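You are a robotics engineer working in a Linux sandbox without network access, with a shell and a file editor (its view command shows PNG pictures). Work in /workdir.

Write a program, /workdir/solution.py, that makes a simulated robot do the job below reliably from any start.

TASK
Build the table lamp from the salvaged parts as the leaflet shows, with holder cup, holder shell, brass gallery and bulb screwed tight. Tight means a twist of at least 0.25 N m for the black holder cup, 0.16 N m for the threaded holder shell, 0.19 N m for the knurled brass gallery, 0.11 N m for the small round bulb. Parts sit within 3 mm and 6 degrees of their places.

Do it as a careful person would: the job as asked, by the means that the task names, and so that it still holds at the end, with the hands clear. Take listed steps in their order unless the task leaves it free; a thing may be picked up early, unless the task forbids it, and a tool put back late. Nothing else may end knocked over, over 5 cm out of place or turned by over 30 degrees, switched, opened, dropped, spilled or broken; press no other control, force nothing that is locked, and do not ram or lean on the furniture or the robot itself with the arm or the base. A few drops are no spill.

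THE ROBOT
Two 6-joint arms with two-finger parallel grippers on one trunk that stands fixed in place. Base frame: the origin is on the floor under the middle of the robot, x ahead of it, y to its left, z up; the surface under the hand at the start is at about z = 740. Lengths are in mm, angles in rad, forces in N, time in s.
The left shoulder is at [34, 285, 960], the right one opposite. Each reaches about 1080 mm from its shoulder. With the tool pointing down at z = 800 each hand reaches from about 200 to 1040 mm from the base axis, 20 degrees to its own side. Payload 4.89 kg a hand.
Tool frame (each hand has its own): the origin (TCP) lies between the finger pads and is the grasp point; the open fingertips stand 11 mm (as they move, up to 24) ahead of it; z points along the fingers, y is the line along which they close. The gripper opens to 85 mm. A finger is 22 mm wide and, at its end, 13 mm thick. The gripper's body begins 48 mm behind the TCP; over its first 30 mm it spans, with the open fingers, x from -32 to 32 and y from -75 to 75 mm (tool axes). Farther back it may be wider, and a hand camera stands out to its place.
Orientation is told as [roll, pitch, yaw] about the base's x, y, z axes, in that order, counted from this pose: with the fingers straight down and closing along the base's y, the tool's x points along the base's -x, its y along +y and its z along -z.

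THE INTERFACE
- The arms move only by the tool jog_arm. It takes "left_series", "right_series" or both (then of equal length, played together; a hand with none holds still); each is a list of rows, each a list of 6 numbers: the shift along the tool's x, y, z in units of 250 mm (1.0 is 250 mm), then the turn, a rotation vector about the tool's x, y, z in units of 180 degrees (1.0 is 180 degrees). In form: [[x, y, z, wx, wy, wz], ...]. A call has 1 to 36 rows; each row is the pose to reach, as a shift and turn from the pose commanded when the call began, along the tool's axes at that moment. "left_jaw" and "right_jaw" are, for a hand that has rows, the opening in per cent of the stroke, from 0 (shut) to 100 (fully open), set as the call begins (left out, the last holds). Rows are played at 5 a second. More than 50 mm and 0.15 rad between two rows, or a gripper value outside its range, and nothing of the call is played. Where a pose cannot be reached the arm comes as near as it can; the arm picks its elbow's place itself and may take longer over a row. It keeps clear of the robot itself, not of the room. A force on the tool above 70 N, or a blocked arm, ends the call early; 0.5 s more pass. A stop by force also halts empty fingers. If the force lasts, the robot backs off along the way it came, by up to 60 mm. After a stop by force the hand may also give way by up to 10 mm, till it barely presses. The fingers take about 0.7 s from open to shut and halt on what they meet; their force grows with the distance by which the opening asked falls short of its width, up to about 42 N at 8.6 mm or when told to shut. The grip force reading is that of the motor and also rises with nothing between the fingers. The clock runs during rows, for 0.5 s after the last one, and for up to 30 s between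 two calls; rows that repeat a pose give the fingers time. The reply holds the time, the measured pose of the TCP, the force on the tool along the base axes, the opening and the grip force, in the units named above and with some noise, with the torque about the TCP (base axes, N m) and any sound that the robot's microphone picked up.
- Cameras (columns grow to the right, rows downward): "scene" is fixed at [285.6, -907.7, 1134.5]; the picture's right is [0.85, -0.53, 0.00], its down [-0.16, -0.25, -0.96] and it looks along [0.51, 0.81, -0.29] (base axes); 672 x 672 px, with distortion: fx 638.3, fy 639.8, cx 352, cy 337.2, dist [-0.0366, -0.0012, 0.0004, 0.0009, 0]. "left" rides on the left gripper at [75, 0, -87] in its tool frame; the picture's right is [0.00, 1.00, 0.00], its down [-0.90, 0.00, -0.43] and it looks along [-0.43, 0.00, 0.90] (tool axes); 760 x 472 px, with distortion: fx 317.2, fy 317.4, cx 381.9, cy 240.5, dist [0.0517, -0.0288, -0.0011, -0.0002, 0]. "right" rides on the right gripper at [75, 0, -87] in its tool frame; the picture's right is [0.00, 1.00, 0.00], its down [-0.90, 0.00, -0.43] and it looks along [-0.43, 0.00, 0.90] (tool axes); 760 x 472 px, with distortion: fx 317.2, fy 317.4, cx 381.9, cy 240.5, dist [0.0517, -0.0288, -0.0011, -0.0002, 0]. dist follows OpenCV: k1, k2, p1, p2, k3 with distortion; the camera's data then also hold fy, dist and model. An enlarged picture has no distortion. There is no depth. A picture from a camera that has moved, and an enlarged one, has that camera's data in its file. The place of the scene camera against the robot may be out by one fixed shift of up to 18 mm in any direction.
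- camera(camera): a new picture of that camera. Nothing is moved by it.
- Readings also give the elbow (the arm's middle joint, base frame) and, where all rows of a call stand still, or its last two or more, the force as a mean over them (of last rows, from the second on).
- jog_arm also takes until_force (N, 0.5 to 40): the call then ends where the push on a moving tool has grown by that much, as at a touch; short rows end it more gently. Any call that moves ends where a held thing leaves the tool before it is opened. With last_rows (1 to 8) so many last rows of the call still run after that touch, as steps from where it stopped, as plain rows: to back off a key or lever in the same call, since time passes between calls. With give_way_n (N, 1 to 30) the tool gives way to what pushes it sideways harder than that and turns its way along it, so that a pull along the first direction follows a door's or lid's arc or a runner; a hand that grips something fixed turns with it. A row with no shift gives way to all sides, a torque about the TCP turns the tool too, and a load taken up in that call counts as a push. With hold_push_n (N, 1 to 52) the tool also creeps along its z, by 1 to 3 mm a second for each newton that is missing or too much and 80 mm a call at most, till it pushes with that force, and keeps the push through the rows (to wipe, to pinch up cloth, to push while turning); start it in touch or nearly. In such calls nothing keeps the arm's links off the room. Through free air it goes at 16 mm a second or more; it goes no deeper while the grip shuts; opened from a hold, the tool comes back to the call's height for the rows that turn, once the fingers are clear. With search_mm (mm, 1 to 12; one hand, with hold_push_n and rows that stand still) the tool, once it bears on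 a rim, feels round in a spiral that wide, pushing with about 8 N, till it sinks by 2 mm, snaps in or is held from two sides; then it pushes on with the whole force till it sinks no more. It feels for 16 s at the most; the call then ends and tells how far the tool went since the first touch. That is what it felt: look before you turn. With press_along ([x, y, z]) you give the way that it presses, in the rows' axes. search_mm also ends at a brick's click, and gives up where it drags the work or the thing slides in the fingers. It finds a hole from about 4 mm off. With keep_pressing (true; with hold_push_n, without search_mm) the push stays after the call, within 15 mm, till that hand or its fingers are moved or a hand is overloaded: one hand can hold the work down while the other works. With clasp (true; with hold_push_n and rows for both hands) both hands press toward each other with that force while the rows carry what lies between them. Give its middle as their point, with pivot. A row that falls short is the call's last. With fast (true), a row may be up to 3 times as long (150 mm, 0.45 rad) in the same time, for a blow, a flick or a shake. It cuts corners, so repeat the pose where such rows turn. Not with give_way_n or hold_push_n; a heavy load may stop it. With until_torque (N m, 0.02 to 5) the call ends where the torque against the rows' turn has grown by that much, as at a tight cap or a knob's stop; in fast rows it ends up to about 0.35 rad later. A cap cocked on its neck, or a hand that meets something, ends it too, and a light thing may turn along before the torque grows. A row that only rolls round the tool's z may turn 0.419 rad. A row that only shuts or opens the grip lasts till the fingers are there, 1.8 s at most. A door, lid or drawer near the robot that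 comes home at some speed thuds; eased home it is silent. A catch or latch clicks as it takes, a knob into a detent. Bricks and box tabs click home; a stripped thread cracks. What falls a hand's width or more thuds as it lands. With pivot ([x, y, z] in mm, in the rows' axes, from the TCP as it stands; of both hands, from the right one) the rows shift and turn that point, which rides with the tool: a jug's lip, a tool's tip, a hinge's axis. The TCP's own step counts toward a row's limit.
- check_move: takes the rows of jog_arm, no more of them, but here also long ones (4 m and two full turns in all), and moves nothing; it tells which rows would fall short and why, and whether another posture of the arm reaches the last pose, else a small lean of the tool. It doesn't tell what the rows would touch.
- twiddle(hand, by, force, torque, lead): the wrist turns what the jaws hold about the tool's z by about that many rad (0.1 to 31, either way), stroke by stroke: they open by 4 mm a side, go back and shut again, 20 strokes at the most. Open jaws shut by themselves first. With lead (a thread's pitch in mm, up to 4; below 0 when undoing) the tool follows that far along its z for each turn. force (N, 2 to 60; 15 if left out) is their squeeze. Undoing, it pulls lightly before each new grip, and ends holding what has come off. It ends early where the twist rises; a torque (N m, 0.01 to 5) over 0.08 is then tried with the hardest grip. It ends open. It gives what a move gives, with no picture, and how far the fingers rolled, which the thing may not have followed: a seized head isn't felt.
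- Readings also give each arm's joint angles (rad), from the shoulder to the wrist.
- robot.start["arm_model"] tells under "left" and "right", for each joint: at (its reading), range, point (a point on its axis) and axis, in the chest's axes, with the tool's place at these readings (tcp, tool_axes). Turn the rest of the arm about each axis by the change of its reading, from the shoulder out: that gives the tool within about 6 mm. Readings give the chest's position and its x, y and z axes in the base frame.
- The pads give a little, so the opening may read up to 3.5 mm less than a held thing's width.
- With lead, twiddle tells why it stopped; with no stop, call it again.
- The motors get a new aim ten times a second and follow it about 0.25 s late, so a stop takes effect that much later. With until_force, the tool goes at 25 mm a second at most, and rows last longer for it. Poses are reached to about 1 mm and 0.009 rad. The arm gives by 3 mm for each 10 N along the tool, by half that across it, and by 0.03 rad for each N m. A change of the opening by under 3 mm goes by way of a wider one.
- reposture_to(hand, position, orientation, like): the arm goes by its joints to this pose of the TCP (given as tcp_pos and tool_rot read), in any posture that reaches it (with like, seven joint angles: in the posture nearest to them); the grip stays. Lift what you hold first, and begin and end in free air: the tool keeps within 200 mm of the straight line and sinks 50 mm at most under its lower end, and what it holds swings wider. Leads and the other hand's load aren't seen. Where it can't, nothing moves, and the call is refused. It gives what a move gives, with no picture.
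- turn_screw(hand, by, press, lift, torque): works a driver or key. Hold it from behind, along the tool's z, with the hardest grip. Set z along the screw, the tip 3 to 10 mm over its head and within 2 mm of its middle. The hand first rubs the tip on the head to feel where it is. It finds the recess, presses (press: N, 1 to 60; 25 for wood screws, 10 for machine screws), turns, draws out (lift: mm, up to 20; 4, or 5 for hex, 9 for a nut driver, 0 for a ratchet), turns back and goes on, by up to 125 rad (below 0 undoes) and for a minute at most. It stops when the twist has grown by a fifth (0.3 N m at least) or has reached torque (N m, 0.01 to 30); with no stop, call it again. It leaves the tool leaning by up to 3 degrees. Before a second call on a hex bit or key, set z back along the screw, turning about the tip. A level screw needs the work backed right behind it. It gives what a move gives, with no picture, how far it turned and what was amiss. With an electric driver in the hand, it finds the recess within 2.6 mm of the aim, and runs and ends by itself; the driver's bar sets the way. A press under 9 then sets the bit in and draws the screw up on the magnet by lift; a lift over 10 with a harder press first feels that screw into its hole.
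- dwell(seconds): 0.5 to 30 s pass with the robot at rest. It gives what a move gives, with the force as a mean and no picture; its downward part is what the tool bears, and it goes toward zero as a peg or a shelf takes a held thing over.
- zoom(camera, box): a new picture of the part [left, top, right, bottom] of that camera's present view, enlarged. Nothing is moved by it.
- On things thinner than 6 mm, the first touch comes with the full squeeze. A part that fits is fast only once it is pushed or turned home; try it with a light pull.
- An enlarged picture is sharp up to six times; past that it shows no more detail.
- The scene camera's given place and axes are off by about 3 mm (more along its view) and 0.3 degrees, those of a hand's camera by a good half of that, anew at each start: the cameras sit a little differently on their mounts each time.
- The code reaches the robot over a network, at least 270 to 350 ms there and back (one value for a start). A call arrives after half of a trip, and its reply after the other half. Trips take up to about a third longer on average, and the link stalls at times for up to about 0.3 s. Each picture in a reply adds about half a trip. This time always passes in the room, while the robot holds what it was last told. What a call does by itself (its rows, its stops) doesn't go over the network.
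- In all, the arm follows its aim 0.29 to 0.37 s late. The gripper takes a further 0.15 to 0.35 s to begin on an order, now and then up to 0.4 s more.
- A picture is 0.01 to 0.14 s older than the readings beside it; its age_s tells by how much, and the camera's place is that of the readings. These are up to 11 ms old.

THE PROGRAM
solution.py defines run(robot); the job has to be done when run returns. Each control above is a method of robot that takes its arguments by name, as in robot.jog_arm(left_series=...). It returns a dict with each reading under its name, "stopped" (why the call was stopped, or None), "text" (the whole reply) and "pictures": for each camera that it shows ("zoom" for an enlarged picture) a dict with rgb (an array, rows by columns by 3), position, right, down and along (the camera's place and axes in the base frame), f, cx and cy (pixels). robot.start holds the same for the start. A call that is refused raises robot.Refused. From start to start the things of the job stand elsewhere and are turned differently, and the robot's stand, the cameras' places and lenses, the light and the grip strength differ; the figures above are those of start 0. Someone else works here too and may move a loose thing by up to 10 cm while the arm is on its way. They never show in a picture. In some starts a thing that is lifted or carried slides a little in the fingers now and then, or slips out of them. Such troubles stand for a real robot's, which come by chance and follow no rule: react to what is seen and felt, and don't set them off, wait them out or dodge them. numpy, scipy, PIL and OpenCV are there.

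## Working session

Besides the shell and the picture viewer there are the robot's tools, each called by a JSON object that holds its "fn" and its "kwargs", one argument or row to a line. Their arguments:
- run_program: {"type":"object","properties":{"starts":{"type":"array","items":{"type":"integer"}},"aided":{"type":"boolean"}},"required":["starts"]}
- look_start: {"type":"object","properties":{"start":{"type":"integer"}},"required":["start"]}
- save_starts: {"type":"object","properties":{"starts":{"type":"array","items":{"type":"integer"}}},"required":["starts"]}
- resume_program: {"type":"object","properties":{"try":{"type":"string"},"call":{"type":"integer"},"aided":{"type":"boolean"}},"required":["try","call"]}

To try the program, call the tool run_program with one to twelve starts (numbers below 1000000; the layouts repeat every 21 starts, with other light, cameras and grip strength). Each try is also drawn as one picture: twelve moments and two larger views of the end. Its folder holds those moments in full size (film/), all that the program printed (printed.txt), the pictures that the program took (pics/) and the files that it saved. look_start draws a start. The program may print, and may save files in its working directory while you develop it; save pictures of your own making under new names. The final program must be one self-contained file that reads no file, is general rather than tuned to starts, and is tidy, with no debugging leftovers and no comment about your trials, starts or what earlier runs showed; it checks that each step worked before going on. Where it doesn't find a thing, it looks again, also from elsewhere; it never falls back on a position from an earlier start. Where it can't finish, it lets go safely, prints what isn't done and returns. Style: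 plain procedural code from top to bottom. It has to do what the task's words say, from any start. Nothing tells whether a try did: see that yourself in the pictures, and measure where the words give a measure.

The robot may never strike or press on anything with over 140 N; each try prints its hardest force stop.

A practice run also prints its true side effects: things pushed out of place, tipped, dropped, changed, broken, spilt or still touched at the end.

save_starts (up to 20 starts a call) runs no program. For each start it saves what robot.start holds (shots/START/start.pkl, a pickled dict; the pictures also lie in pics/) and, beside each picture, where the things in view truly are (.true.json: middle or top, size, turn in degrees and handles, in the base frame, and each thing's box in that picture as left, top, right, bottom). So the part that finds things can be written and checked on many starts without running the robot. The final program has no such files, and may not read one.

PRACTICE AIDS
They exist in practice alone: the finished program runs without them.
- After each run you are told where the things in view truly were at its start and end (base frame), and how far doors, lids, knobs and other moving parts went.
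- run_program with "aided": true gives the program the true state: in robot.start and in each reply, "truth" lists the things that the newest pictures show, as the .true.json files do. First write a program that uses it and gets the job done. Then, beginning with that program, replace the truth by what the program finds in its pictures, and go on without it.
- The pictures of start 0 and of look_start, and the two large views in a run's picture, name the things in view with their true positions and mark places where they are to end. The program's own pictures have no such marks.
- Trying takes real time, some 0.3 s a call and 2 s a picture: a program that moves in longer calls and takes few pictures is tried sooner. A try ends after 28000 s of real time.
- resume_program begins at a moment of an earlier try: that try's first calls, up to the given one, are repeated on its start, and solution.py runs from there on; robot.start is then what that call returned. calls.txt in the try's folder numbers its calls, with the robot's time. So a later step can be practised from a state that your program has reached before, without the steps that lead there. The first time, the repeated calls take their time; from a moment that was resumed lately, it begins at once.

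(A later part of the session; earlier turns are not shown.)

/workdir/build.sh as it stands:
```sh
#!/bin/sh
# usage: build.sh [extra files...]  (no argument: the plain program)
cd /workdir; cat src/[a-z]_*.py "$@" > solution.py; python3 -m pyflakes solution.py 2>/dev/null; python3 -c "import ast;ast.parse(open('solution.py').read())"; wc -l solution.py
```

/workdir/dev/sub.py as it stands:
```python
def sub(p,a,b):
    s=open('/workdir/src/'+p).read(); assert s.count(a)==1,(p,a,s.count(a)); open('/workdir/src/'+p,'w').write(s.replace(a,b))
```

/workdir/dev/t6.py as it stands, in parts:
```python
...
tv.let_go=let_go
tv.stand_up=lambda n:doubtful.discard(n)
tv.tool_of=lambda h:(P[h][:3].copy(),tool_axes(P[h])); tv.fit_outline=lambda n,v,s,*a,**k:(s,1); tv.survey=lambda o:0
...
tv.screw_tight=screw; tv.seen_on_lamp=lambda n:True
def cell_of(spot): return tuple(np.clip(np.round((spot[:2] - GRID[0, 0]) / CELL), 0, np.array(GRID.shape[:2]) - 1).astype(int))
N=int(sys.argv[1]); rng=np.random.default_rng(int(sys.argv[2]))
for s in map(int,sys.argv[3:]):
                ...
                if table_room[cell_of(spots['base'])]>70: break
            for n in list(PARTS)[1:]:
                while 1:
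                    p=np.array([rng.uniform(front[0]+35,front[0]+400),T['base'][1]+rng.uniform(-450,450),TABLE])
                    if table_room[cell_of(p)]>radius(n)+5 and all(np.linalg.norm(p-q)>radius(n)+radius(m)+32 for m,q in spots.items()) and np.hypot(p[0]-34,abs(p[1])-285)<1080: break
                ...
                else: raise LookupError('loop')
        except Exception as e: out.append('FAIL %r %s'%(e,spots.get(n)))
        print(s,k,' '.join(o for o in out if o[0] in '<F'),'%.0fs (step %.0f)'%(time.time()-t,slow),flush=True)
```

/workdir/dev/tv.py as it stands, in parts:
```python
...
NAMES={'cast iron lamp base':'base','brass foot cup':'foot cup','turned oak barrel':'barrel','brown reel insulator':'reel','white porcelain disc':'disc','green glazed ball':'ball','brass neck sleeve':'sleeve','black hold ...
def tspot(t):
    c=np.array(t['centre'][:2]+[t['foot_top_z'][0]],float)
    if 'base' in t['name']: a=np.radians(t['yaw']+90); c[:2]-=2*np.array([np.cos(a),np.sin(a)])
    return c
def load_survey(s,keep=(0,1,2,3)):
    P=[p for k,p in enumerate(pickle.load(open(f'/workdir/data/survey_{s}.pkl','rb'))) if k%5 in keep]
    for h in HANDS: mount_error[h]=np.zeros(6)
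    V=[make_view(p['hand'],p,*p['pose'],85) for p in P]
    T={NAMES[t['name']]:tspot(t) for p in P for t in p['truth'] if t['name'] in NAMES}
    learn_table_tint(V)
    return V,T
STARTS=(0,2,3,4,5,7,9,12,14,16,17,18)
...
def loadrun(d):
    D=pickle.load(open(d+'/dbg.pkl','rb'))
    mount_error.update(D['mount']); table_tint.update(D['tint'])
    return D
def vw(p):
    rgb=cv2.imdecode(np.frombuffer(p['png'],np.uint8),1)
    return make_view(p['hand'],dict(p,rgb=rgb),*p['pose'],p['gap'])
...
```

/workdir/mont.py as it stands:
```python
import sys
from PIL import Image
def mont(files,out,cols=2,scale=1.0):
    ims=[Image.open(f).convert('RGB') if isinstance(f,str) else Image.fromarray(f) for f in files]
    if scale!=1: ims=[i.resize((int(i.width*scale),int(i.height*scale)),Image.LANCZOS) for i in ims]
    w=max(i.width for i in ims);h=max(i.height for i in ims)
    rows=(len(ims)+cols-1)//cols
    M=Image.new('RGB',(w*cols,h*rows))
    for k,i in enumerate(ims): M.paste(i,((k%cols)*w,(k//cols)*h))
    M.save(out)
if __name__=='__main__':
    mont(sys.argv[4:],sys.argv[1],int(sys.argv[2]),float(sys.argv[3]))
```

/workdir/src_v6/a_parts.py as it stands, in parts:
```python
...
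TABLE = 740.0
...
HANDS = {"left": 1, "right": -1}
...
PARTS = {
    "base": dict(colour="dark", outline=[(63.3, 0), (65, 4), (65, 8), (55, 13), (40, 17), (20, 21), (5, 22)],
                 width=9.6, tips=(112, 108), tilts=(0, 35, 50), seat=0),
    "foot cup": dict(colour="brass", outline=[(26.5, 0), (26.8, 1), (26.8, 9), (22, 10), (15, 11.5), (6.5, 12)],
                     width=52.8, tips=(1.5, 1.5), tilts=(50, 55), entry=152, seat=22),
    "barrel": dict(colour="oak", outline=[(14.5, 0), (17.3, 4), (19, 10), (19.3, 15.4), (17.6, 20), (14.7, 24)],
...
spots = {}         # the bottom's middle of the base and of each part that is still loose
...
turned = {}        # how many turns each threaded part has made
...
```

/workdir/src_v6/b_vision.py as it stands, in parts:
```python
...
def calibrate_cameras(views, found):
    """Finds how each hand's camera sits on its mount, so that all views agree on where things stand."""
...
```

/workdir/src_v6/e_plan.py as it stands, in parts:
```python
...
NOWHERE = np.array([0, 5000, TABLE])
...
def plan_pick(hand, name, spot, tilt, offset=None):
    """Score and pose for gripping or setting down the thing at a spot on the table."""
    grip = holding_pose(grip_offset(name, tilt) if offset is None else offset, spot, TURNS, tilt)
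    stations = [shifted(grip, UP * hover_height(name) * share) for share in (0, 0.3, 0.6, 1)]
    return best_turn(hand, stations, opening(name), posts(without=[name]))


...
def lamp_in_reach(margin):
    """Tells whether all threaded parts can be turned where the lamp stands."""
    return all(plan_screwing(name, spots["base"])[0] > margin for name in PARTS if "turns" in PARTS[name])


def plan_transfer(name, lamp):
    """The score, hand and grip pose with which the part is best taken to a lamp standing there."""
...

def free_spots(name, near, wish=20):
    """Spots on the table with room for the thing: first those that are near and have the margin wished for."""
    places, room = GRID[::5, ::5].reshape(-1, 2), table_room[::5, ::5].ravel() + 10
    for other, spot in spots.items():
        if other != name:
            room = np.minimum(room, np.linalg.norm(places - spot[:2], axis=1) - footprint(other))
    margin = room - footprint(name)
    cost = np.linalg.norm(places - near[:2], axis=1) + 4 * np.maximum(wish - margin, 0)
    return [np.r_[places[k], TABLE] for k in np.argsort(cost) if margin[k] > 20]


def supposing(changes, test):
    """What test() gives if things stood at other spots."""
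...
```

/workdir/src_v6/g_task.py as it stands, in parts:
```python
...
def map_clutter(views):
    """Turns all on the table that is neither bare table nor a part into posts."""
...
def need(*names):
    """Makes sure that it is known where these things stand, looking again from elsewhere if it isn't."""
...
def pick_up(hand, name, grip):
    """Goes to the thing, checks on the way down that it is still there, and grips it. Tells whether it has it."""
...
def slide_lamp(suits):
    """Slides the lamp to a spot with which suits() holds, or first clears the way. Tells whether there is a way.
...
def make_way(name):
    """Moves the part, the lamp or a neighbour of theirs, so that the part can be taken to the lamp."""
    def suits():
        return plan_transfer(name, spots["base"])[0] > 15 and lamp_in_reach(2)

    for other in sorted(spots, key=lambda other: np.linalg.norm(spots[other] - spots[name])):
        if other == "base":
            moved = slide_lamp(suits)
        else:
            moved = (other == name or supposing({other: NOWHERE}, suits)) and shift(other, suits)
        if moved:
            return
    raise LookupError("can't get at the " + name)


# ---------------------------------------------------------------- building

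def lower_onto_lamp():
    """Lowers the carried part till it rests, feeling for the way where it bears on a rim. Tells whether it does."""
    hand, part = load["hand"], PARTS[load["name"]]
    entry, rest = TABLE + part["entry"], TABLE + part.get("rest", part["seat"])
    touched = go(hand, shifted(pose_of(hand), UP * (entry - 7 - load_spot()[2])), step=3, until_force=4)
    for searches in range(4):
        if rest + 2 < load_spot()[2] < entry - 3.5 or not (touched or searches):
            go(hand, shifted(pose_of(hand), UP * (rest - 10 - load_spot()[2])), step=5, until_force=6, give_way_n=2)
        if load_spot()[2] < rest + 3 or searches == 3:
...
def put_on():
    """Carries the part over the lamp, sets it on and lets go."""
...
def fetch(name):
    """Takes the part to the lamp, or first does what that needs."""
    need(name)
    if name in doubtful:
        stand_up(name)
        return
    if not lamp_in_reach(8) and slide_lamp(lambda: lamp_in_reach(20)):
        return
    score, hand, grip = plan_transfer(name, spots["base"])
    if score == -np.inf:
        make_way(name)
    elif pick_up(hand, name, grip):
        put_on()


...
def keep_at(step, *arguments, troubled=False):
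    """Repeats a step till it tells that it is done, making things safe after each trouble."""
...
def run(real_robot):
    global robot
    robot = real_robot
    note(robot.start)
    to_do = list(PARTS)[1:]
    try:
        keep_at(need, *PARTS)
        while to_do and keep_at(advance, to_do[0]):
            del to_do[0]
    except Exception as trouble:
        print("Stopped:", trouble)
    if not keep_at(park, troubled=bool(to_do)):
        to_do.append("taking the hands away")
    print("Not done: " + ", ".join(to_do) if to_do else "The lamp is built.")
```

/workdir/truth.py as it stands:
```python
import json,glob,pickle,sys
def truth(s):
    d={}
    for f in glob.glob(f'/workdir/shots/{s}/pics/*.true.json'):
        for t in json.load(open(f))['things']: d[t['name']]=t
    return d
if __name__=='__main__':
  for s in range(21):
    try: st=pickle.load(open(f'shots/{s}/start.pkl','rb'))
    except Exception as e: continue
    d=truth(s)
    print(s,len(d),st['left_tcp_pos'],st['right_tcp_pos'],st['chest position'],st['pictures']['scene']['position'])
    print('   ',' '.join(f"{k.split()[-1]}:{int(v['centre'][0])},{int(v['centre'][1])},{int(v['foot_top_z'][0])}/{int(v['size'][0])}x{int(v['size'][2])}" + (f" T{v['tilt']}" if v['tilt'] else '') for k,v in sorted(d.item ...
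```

```bash
cd /workdir/dev && cat > t7.py <<'E'
import tv
from tv import *
fails={7:(977.93,140.76),12:(1007.16,-152.83),15:(1013.89,-33.76),16:(1058.6,-14.88),17:(982.88,-84.02)}
for s in range(21):
    if s in STARTS: V,T=load_survey(s); calibrate_cameras(V,dict(T))
    else: D=loadrun([d for d in sorted(glob.glob('../runs/01[348]_*')+glob.glob('../runs/020_*')) if int(d.split('start')[1])%21==s][-1]); V=[vw(p) for p in D['pics'][:10]]; T={NAMES[k]:tspot(t) for k,t in truth(s).items() if k in NAMES}
    spots.clear(); spots.update(T); map_clutter(V); C=np.array(clutter); tall=C[C[:,3]>TABLE+40]; low=C[C[:,3]<=TABLE+40]
    d=lambda p,c: np.linalg.norm(c[:,:2]-p[:2],axis=1).min() if len(c) else 999
    n=min(T,key=lambda n:d(T[n],tall)); m=max(T,key=lambda n:np.hypot(T[n][0]-34,abs(T[n][1])-285))
    print(s,'nearest to tall clutter',n,round(d(T[n],tall)),'| farthest',m,round(np.hypot(T[m][0]-34,abs(T[m][1])-285)),('| FAIL case: tall %d low %d reach %d'%(d(np.array(fails[s]),tall),d(np.array(fails[s]),low),np.hypot(fails[s][0]-34,abs(fails[s][1])-285)) if s in fails else ''),flush=True)
E
timeout 550 python3 t7.py
```

```text
0 nearest to tall clutter gallery 109 | farthest gallery 886 
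1 nearest to tall clutter holder cup 116 | farthest sleeve 853 
2 nearest to tall clutter base 154 | farthest barrel 840 
3 nearest to tall clutter ball 100 | farthest reel 860 
4 nearest to tall clutter gallery 136 | farthest reel 872 
5 nearest to tall clutter holder cup 108 | farthest holder cup 906 
6 nearest to tall clutter ball 79 | farthest ball 986 
7 nearest to tall clutter ball 95 | farthest disc 1024 | FAIL case: tall 158 low 27 reach 954
8 nearest to tall clutter bulb 82 | farthest sleeve 941 
9 nearest to tall clutter foot cup 120 | farthest foot cup 861 
10 nearest to tall clutter bulb 112 | farthest bulb 952 
11 nearest to tall clutter bulb 115 | farthest bulb 856 
12 nearest to tall clutter insert 124 | farthest foot cup 942 | FAIL case: tall 48 low 229 reach 982
13 nearest to tall clutter barrel 80 | farthest barrel 866 
14 nearest to tall clutter disc 83 | farthest disc 920 
15 nearest to tall clutter barrel 101 | farthest barrel 916 | FAIL case: tall 42 low 118 reach 1011
16 nearest to tall clutter insert 107 | farthest insert 1060 | FAIL case: tall 59 low 63 reach 1059
17 nearest to tall clutter disc 43 | farthest disc 1005 | FAIL case: tall 57 low 123 reach 969
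18 nearest to tall clutter bulb 75 | farthest bulb 1011 
19 nearest to tall clutter sleeve 65 | farthest sleeve 968 
20 nearest to tall clutter shade 88 | farthest ball 866 
```

```bash
cd /workdir/dev && python3 - <<'E'
s=open('t6.py').read()
s=s.replace("""        try:
            for n in list(PARTS)[1:]:
                for _ in range(12):""","""        if ONLY and (s,k) not in ONLY: continue
        try:
            for n in list(PARTS)[1:]:
                for _ in range(12):""")
s=s.replace("N=int(sys.argv[1]);","import os; ONLY=eval(os.environ.get('ONLY','[]'))\nN=int(sys.argv[1]);")
s=s.replace("""spots.get(n)))
""","""spots.get(n))); explain(n) if ONLY else 0
""")
s=s.replace("def cell_of(spot)","""def explain(n):
    f=lambda:[round(plan_pick(h,n,spots[n],t)[0],1) for h in HANDS for t in (0,20,35,50,60)]
    print('  pick',f(),'alone',supposing({o:NOWHERE for o in spots if o!=n},f))
    print('  near',[(o,(spots[o]-spots[n])[:2].round().tolist()) for o in spots if o!=n and np.linalg.norm(spots[o]-spots[n])<260])
    C=np.array(clutter); d=np.linalg.norm(C[:,:2]-spots[n][:2],axis=1); print('  clutter',[(*(c[:2]-spots[n][:2]).round().astype(int).tolist(),int(c[3]-TABLE)) for c in C[np.argsort(d)[:5]]])
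def cell_of(spot)""")
open('t6.py','w').write(s)
E
(ONLY='[(7,5)]' python3 t6.py 5 77 5 6 7; ONLY='[(12,5)]' python3 t6.py 5 77 10 11 12) > /tmp/a.txt 2>&1 & ONLY='[(15,4),(16,4),(17,2)]' python3 t6.py 5 77 15 16 17 > /tmp/b.txt 2>&1; wait; cat /tmp/a.txt /tmp/b.txt | sed 's/np.float64//g' | cut -c1-260
```

```text
  pick [(-inf), (-inf), (-inf), (-inf), (-inf), (-inf), (-inf), (-inf), (-inf), (-inf)] alone [(-inf), (-inf), (-inf), (-inf), (-inf), (-inf), (-inf), (-inf), (-inf), (-inf)]
  near [('holder cup', [28.0, -112.0]), ('insert', [-138.0, 109.0]), ('shade', [81.0, 48.0]), ('base', [-162.0, -69.0])]
  clutter [(-2, 27, 35), (14, 27, 35), (-18, 27, 35), (30, 27, 35), (-2, 43, 35)]
7 5 <slide l0 [816.  72.]> FAIL LookupError("can't get at the sleeve") [977.93 140.76 740.  ] 8s (step 2)
  pick [(-inf), (-inf), (-inf), (-inf), (-inf), (-inf), (4.6), (-inf), (-inf), (-inf)] alone [(-inf), (-inf), (-inf), (-inf), (-inf), (-inf), (6.7), (29.4), (33.7), (24.6)]
  near [('base', [-209.0, -103.0]), ('shell', [-33.0, -180.0]), ('shade', [-80.0, 106.0])]
  clutter [(49, 1, 66), (49, -15, 74), (49, 17, 66), (33, -47, 42), (49, -31, 74)]
12 5 FAIL LookupError("can't get at the insert") [1007.16 -152.83  740.  ] 10s (step 1)
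  pick [(-inf), (-inf), (-inf), (-inf), (-inf), (-inf), (-inf), (-inf), (-inf), (-inf)] alone [(-inf), (-inf), (-inf), (-inf), (-inf), (-inf), (-inf), (17.0), (27.2), (31.3)]
  near []
  clutter [(42, -6, 66), (42, 10, 66), (42, -22, 74), (42, 26, 58), (42, -38, 74)]
15 4 FAIL LookupError("can't get at the shade") [1013.89  -33.76  740.  ] 13s (step 1)
  pick [(-inf), (-inf), (-inf), (-inf), (-inf), (-inf), (-inf), (-inf), (-inf), (-inf)] alone [(-inf), (-inf), (-inf), (-inf), (-inf), (-inf), (-inf), (-inf), (-inf), (-inf)]
  near [('base', [-211.0, -137.0])]
  clutter [(45, 39, 58), (61, 7, 74), (61, -9, 74), (-51, 39, 35), (61, 23, 82)]
16 4 <slide r0 [ 848. -152.]> FAIL LookupError("can't get at the bulb") [1058.6   -14.88  740.  ] 9s (step 1)
  pick [(-inf), (-inf), (-inf), (-inf), (-inf), (-inf), (-inf), (-inf), (-inf), (-inf)] alone [(-inf), (-inf), (-inf), (17.6), (-inf), (-inf), (20.2), (37.0), (37.0), (9.8)]
  near [('base', [-197.0, -56.0])]
  clutter [(57, -4, 66), (57, 12, 66), (57, -20, 66), (57, 28, 66), (57, -36, 66)]
17 2 FAIL LookupError("can't get at the gallery") [982.88 -84.02 740.  ] 9s (step 1)
```

```bash
cd /workdir && grep -h -E "^[0-9]+ 0 " /tmp/t6_{0,5,10,15}.txt | grep "<" | cut -c1-150; python3 - <<'E'
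exec(open('dev/sub.py').read())
sub('e_plan.py','''def free_spots(name, near, wish=20):''','''def prospect(name):
    """The score for taking the part to the lamp in its turn, when the parts before it are on."""
    known = dict(spots)
    for other in list(PARTS)[1:list(PARTS).index(name)]:
        spots.pop(other, None)
    score = plan_transfer(name, spots["base"])[0]
    spots.update(known)
    return score


def free_spots(name, near, wish=20):''')
sub('g_task.py','''    """Moves the part, the lamp or a neighbour of theirs, so that the part can be taken to the lamp."""
    def suits():
        return plan_transfer(name, spots["base"])[0] > 15 and lamp_in_reach(2)
''','''    """Moves the part, the lamp or a neighbour, so that the part can be fetched. Tells whether there is a way."""
    def suits():
        return prospect(name) > 15 and lamp_in_reach(2)
''')
sub('g_task.py','''        if moved:
            return
    raise LookupError("can't get at the " + name)
''','''        if moved:
            return True
    return False


def bring_lamp_in_reach():
    """Takes a step toward a spot where the threaded parts can be turned. Tells whether that was needed and possible."""
    return not lamp_in_reach(8) and slide_lamp(lambda: lamp_in_reach(20))


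def prepare(name):
    """Makes way for a part that the grown lamp would hide from the hands. Tells whether nothing is left to do."""
    need("base", name)
    return not (bring_lamp_in_reach() or prospect(name) == -np.inf and make_way(name))
''')
sub('g_task.py','''    if not lamp_in_reach(8) and slide_lamp(lambda: lamp_in_reach(20)):
        return
    score, hand, grip = plan_transfer(name, spots["base"])
    if score == -np.inf:
        make_way(name)
    elif pick_up(hand, name, grip):
        put_on()
''','''    if bring_lamp_in_reach():
        return
    score, hand, grip = plan_transfer(name, spots["base"])
    if score == -np.inf and not make_way(name):
        raise LookupError("can't get at the " + name)
    if score > -np.inf and pick_up(hand, name, grip):
        put_on()
''')
sub('g_task.py','''        keep_at(need, *PARTS)
''','''        keep_at(need, *PARTS)
        for name in to_do:
            keep_at(prepare, name)
''')
s=open('dev/t6.py').read()
s=s.replace("""        try:
            for n in list(PARTS)[1:]:
                for _ in range(12):""","""        try:
            for n in list(PARTS)[1:]:
                for _ in range(12):
                    t1=time.time(); done=prepare(n); slow=max(slow,time.time()-t1)
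                    if done: break
                else: out.append('<PREPLOOP>')
            out.append('<|>')
            for n in list(PARTS)[1:]:
                for _ in range(12):""")
open('dev/t6.py','w').write(s)
E
./build.sh; head -12 dev/tv.py | cut -c1-200; cd dev; (ONLY='[(7,5)]' python3 t6.py 5 77 5 6 7; ONLY='[(12,5)]' python3 t6.py 5 77 10 11 12) > /tmp/a.txt 2>&1 & ONLY='[(15,4),(16,4),(17,2)]' python3 t6.py 5 77 15 16 17 > /tmp/b.txt 2>&1; wait; cat /tmp/a.txt /tmp/b.txt | grep -v "^  " | cut -c1-260
```

```text
5 0 <ball l0 [-58.   9.]> <slide l0 [816.  72.]> 41s (step 8)
7 0 <slide l0 [832. 104.]> <shade l35 [-28.   5.]> 23s (step 7)
10 0 <slide l0 [800.  40.]> 29s (step 4)
16 0 <slide r0 [ 832. -104.]> 19s (step 3)
1305 solution.py
import sys, pickle, glob, time, numpy as np
sys.path.insert(0,'/workdir')
from mont import mont
from truth import truth
np.set_printoptions(precision=2, suppress=True, linewidth=200)
for f in sorted(glob.glob('/workdir/src/[a-z]_*.py')): exec(compile(open(f).read(),f,'exec'))
if 'mount_error' not in globals():
    mount_error={h:np.zeros(6) for h in HANDS}; table_tint={}
NAMES={'cast iron lamp base':'base','brass foot cup':'foot cup','turned oak barrel':'barrel','brown reel insulator':'reel','white porcelain disc':'disc','green glazed ball':'ball','brass neck sleeve':
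def tspot(t):
    c=np.array(t['centre'][:2]+[t['foot_top_z'][0]],float)
    if 'base' in t['name']: a=np.radians(t['yaw']+90); c[:2]-=2*np.array([np.cos(a),np.sin(a)])
7 5 <slide l0 [816.  72.]> <|> FAIL LookupError("can't get at the sleeve") [977.93 140.76 740.  ] 92s (step 80)
12 5 <slide r0 [ 704. -216.]> <|> 54s (step 37)
15 4 <shade r35 [-34.  -6.]> <|> 23s (step 5)
16 4 <slide r0 [ 848. -152.]> <|> FAIL LookupError("can't get at the bulb") [1058.6   -14.88  740.  ] 134s (step 118)
17 2 <slide r0 [832. -56.]> <slide r0 [816. -72.]> <|> 54s (step 29)
```

```bash
cd /workdir/dev && (OMP_NUM_THREADS=1 python3 t6.py 6 78 0 1 2 3 4 5 6 7 8 9 10 > /tmp/u0.txt 2>&1 & OMP_NUM_THREADS=1 python3 t6.py 6 79 11 12 13 14 15 16 17 18 19 20 > /tmp/u1.txt 2>&1; wait); cat /tmp/u0.txt /tmp/u1.txt | wc -l; echo real; grep -h -E "^[0-9]+ 0 " /tmp/u[01].txt | grep -v -E "^[0-9]+ 0 <\|> [0-9]" | cut -c1-170; echo fails; grep -h -E "FAIL|Error|OFFTABLE|PREPLOOP" /tmp/u[01].txt | cut -c1-240
```

```text
Still running in the background as job /tmp/bash_jobs.1000/2117cdfc3985 (pid 4042).
```

```bash
wc -l /tmp/u[01].txt; grep -h -E "FAIL|Error|OFFTABLE|PREPLOOP" /tmp/u[01].txt | cut -c1-240
```

```text
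  42 /tmp/u0.txt
  32 /tmp/u1.txt
  74 total
```

```bash
cat /tmp/bash_jobs.1000/2117cdfc3985/stdout; grep -h -E "^[0-9]+ [1-6] " /tmp/u[01].txt | grep -c -E "^[0-9]+ [0-9] <[^|]"; grep -h -o -E "step [0-9]+" /tmp/u[01].txt | sort -k2 -n | tail -4
```

```text
147
real
5 0 <ball l0 [-58.   9.]> <slide l0 [816.  72.]> <|> 32s (step 4)
7 0 <slide l0 [832. 104.]> <shade r35 [-28.   5.]> <|> 27s (step 6)
10 0 <slide l0 [800.  40.]> <|> 32s (step 2)
16 0 <slide r0 [ 832. -104.]> <|> 19s (step 2)
fails
7 2 <shade r0 [-21.  -3.]> <|> FAIL LookupError("can't get at the ball") [1054.86  -70.19  740.  ] 220s (step 96)
15 4 <|> FAIL LookupError("can't get at the ball") [1002.09 -105.35  740.  ] 361s (step 195)
18 1 <|> FAIL LookupError("can't get at the gallery") [1059.54   54.36  740.  ] 135s (step 118)
31
step 8
step 96
step 118
step 195
```

```bash
cd /workdir/dev && sed 's/^tv.stand_up=/tv.make_way=make_way=(lambda n,f=make_way:False if os.environ.get("NOWAY") else f(n))\ntv.stand_up=/; s/^import tv$/import tv, os/' t6.py > t6b.py && (NOWAY=1 ONLY='[(7,2)]' python3 t6b.py 6 78 0 1 2 3 4 5 6 7 > /tmp/a.txt 2>&1 & NOWAY=1 ONLY='[(15,4),(18,1)]' python3 t6b.py 6 79 11 12 13 14 15 16 17 18 > /tmp/b.txt 2>&1; wait); cat /tmp/a.txt /tmp/b.txt | sed 's/np.float64//g; s/(-inf)/-/g' | cut -c1-220
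```

```text
  pick [-, -, -, -, -, -, (14.9), -, -, -] alone [-, -, -, -, -, -, (28.2), (34.4), (34.6), (31.3)]
  near [('shade', [-93.0, -16.0]), ('holder cup', [-134.0, 167.0]), ('ball', [22.0, 251.0])]
  clutter [(71, 137, 42), (87, 137, 74), (71, 153, 42), (119, 121, 138), (103, 137, 106)]
7 2 <|> FAIL LookupError("can't get at the reel") [1033.1  -321.32  740.  ] 9s (step 1)
  pick [-, -, -, -, -, -, -, -, -, -] alone [-, -, -, -, -, -, -, (20.9), (25.2), (8.6)]
  near [('base', [-211.0, 55.0]), ('shade', [-106.0, -236.0]), ('shell', [-121.0, -79.0]), ('holder cup', [-163.0, -143.0])]
  clutter [(38, 1, 50), (38, -15, 58), (38, 17, 50), (38, -31, 58), (54, 1, 82)]
15 4 <|> FAIL LookupError("can't get at the ball") [1002.09 -105.35  740.  ] 14s (step 1)
  pick [-, -, -, -, -, -, -, -, -, -] alone [-, -, -, -, -, -, -, -, -, -]
  near []
  clutter [(44, 2, 50), (44, -14, 50), (44, 18, 50), (44, -30, 50), (44, 34, 50)]
18 1 <|> FAIL LookupError("can't get at the gallery") [1059.54   54.36  740.  ] 12s (step 1)
```

```bash
cd /workdir && ./build.sh && awk 'length>120' solution.py | wc -l && sed -n '/^def make_way/,/^# -----.*building/p;/^def fetch/,/^def make_safe/p;/^def run/,$p' solution.py
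```

```text
1305 solution.py
0
def make_way(name):
    """Moves the part, the lamp or a neighbour, so that the part can be fetched. Tells whether there is a way."""
    def suits():
        return prospect(name) > 15 and lamp_in_reach(2)

    for other in sorted(spots, key=lambda other: np.linalg.norm(spots[other] - spots[name])):
        if other == "base":
            moved = slide_lamp(suits)
        else:
            moved = (other == name or supposing({other: NOWHERE}, suits)) and shift(other, suits)
        if moved:
            return True
    return False


def bring_lamp_in_reach():
    """Takes a step toward a spot where the threaded parts can be turned. Tells whether that was needed and possible."""
    return not lamp_in_reach(8) and slide_lamp(lambda: lamp_in_reach(20))


def prepare(name):
    """Makes way for a part that the grown lamp would hide from the hands. Tells whether nothing is left to do."""
    need("base", name)
    return not (bring_lamp_in_reach() or prospect(name) == -np.inf and make_way(name))


# ---------------------------------------------------------------- building
def fetch(name):
    """Takes the part to the lamp, or first does what that needs."""
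    need(name)
    if name in doubtful:
        stand_up(name)
        return
    if bring_lamp_in_reach():
        return
    score, hand, grip = plan_transfer(name, spots["base"])
    if score == -np.inf and not make_way(name):
        raise LookupError("can't get at the " + name)
    if score > -np.inf and pick_up(hand, name, grip):
        put_on()


def make_safe():
def run(real_robot):
    global robot
    robot = real_robot
    note(robot.start)
    to_do = list(PARTS)[1:]
    try:
        keep_at(need, *PARTS)
        for name in to_do:
            keep_at(prepare, name)
        while to_do and keep_at(advance, to_do[0]):
            del to_do[0]
    except Exception as trouble:
        print("Stopped:", trouble)
    if not keep_at(park, troubled=bool(to_do)):
        to_do.append("taking the hands away")
    print("Not done: " + ", ".join(to_do) if to_do else "The lamp is built.")
```

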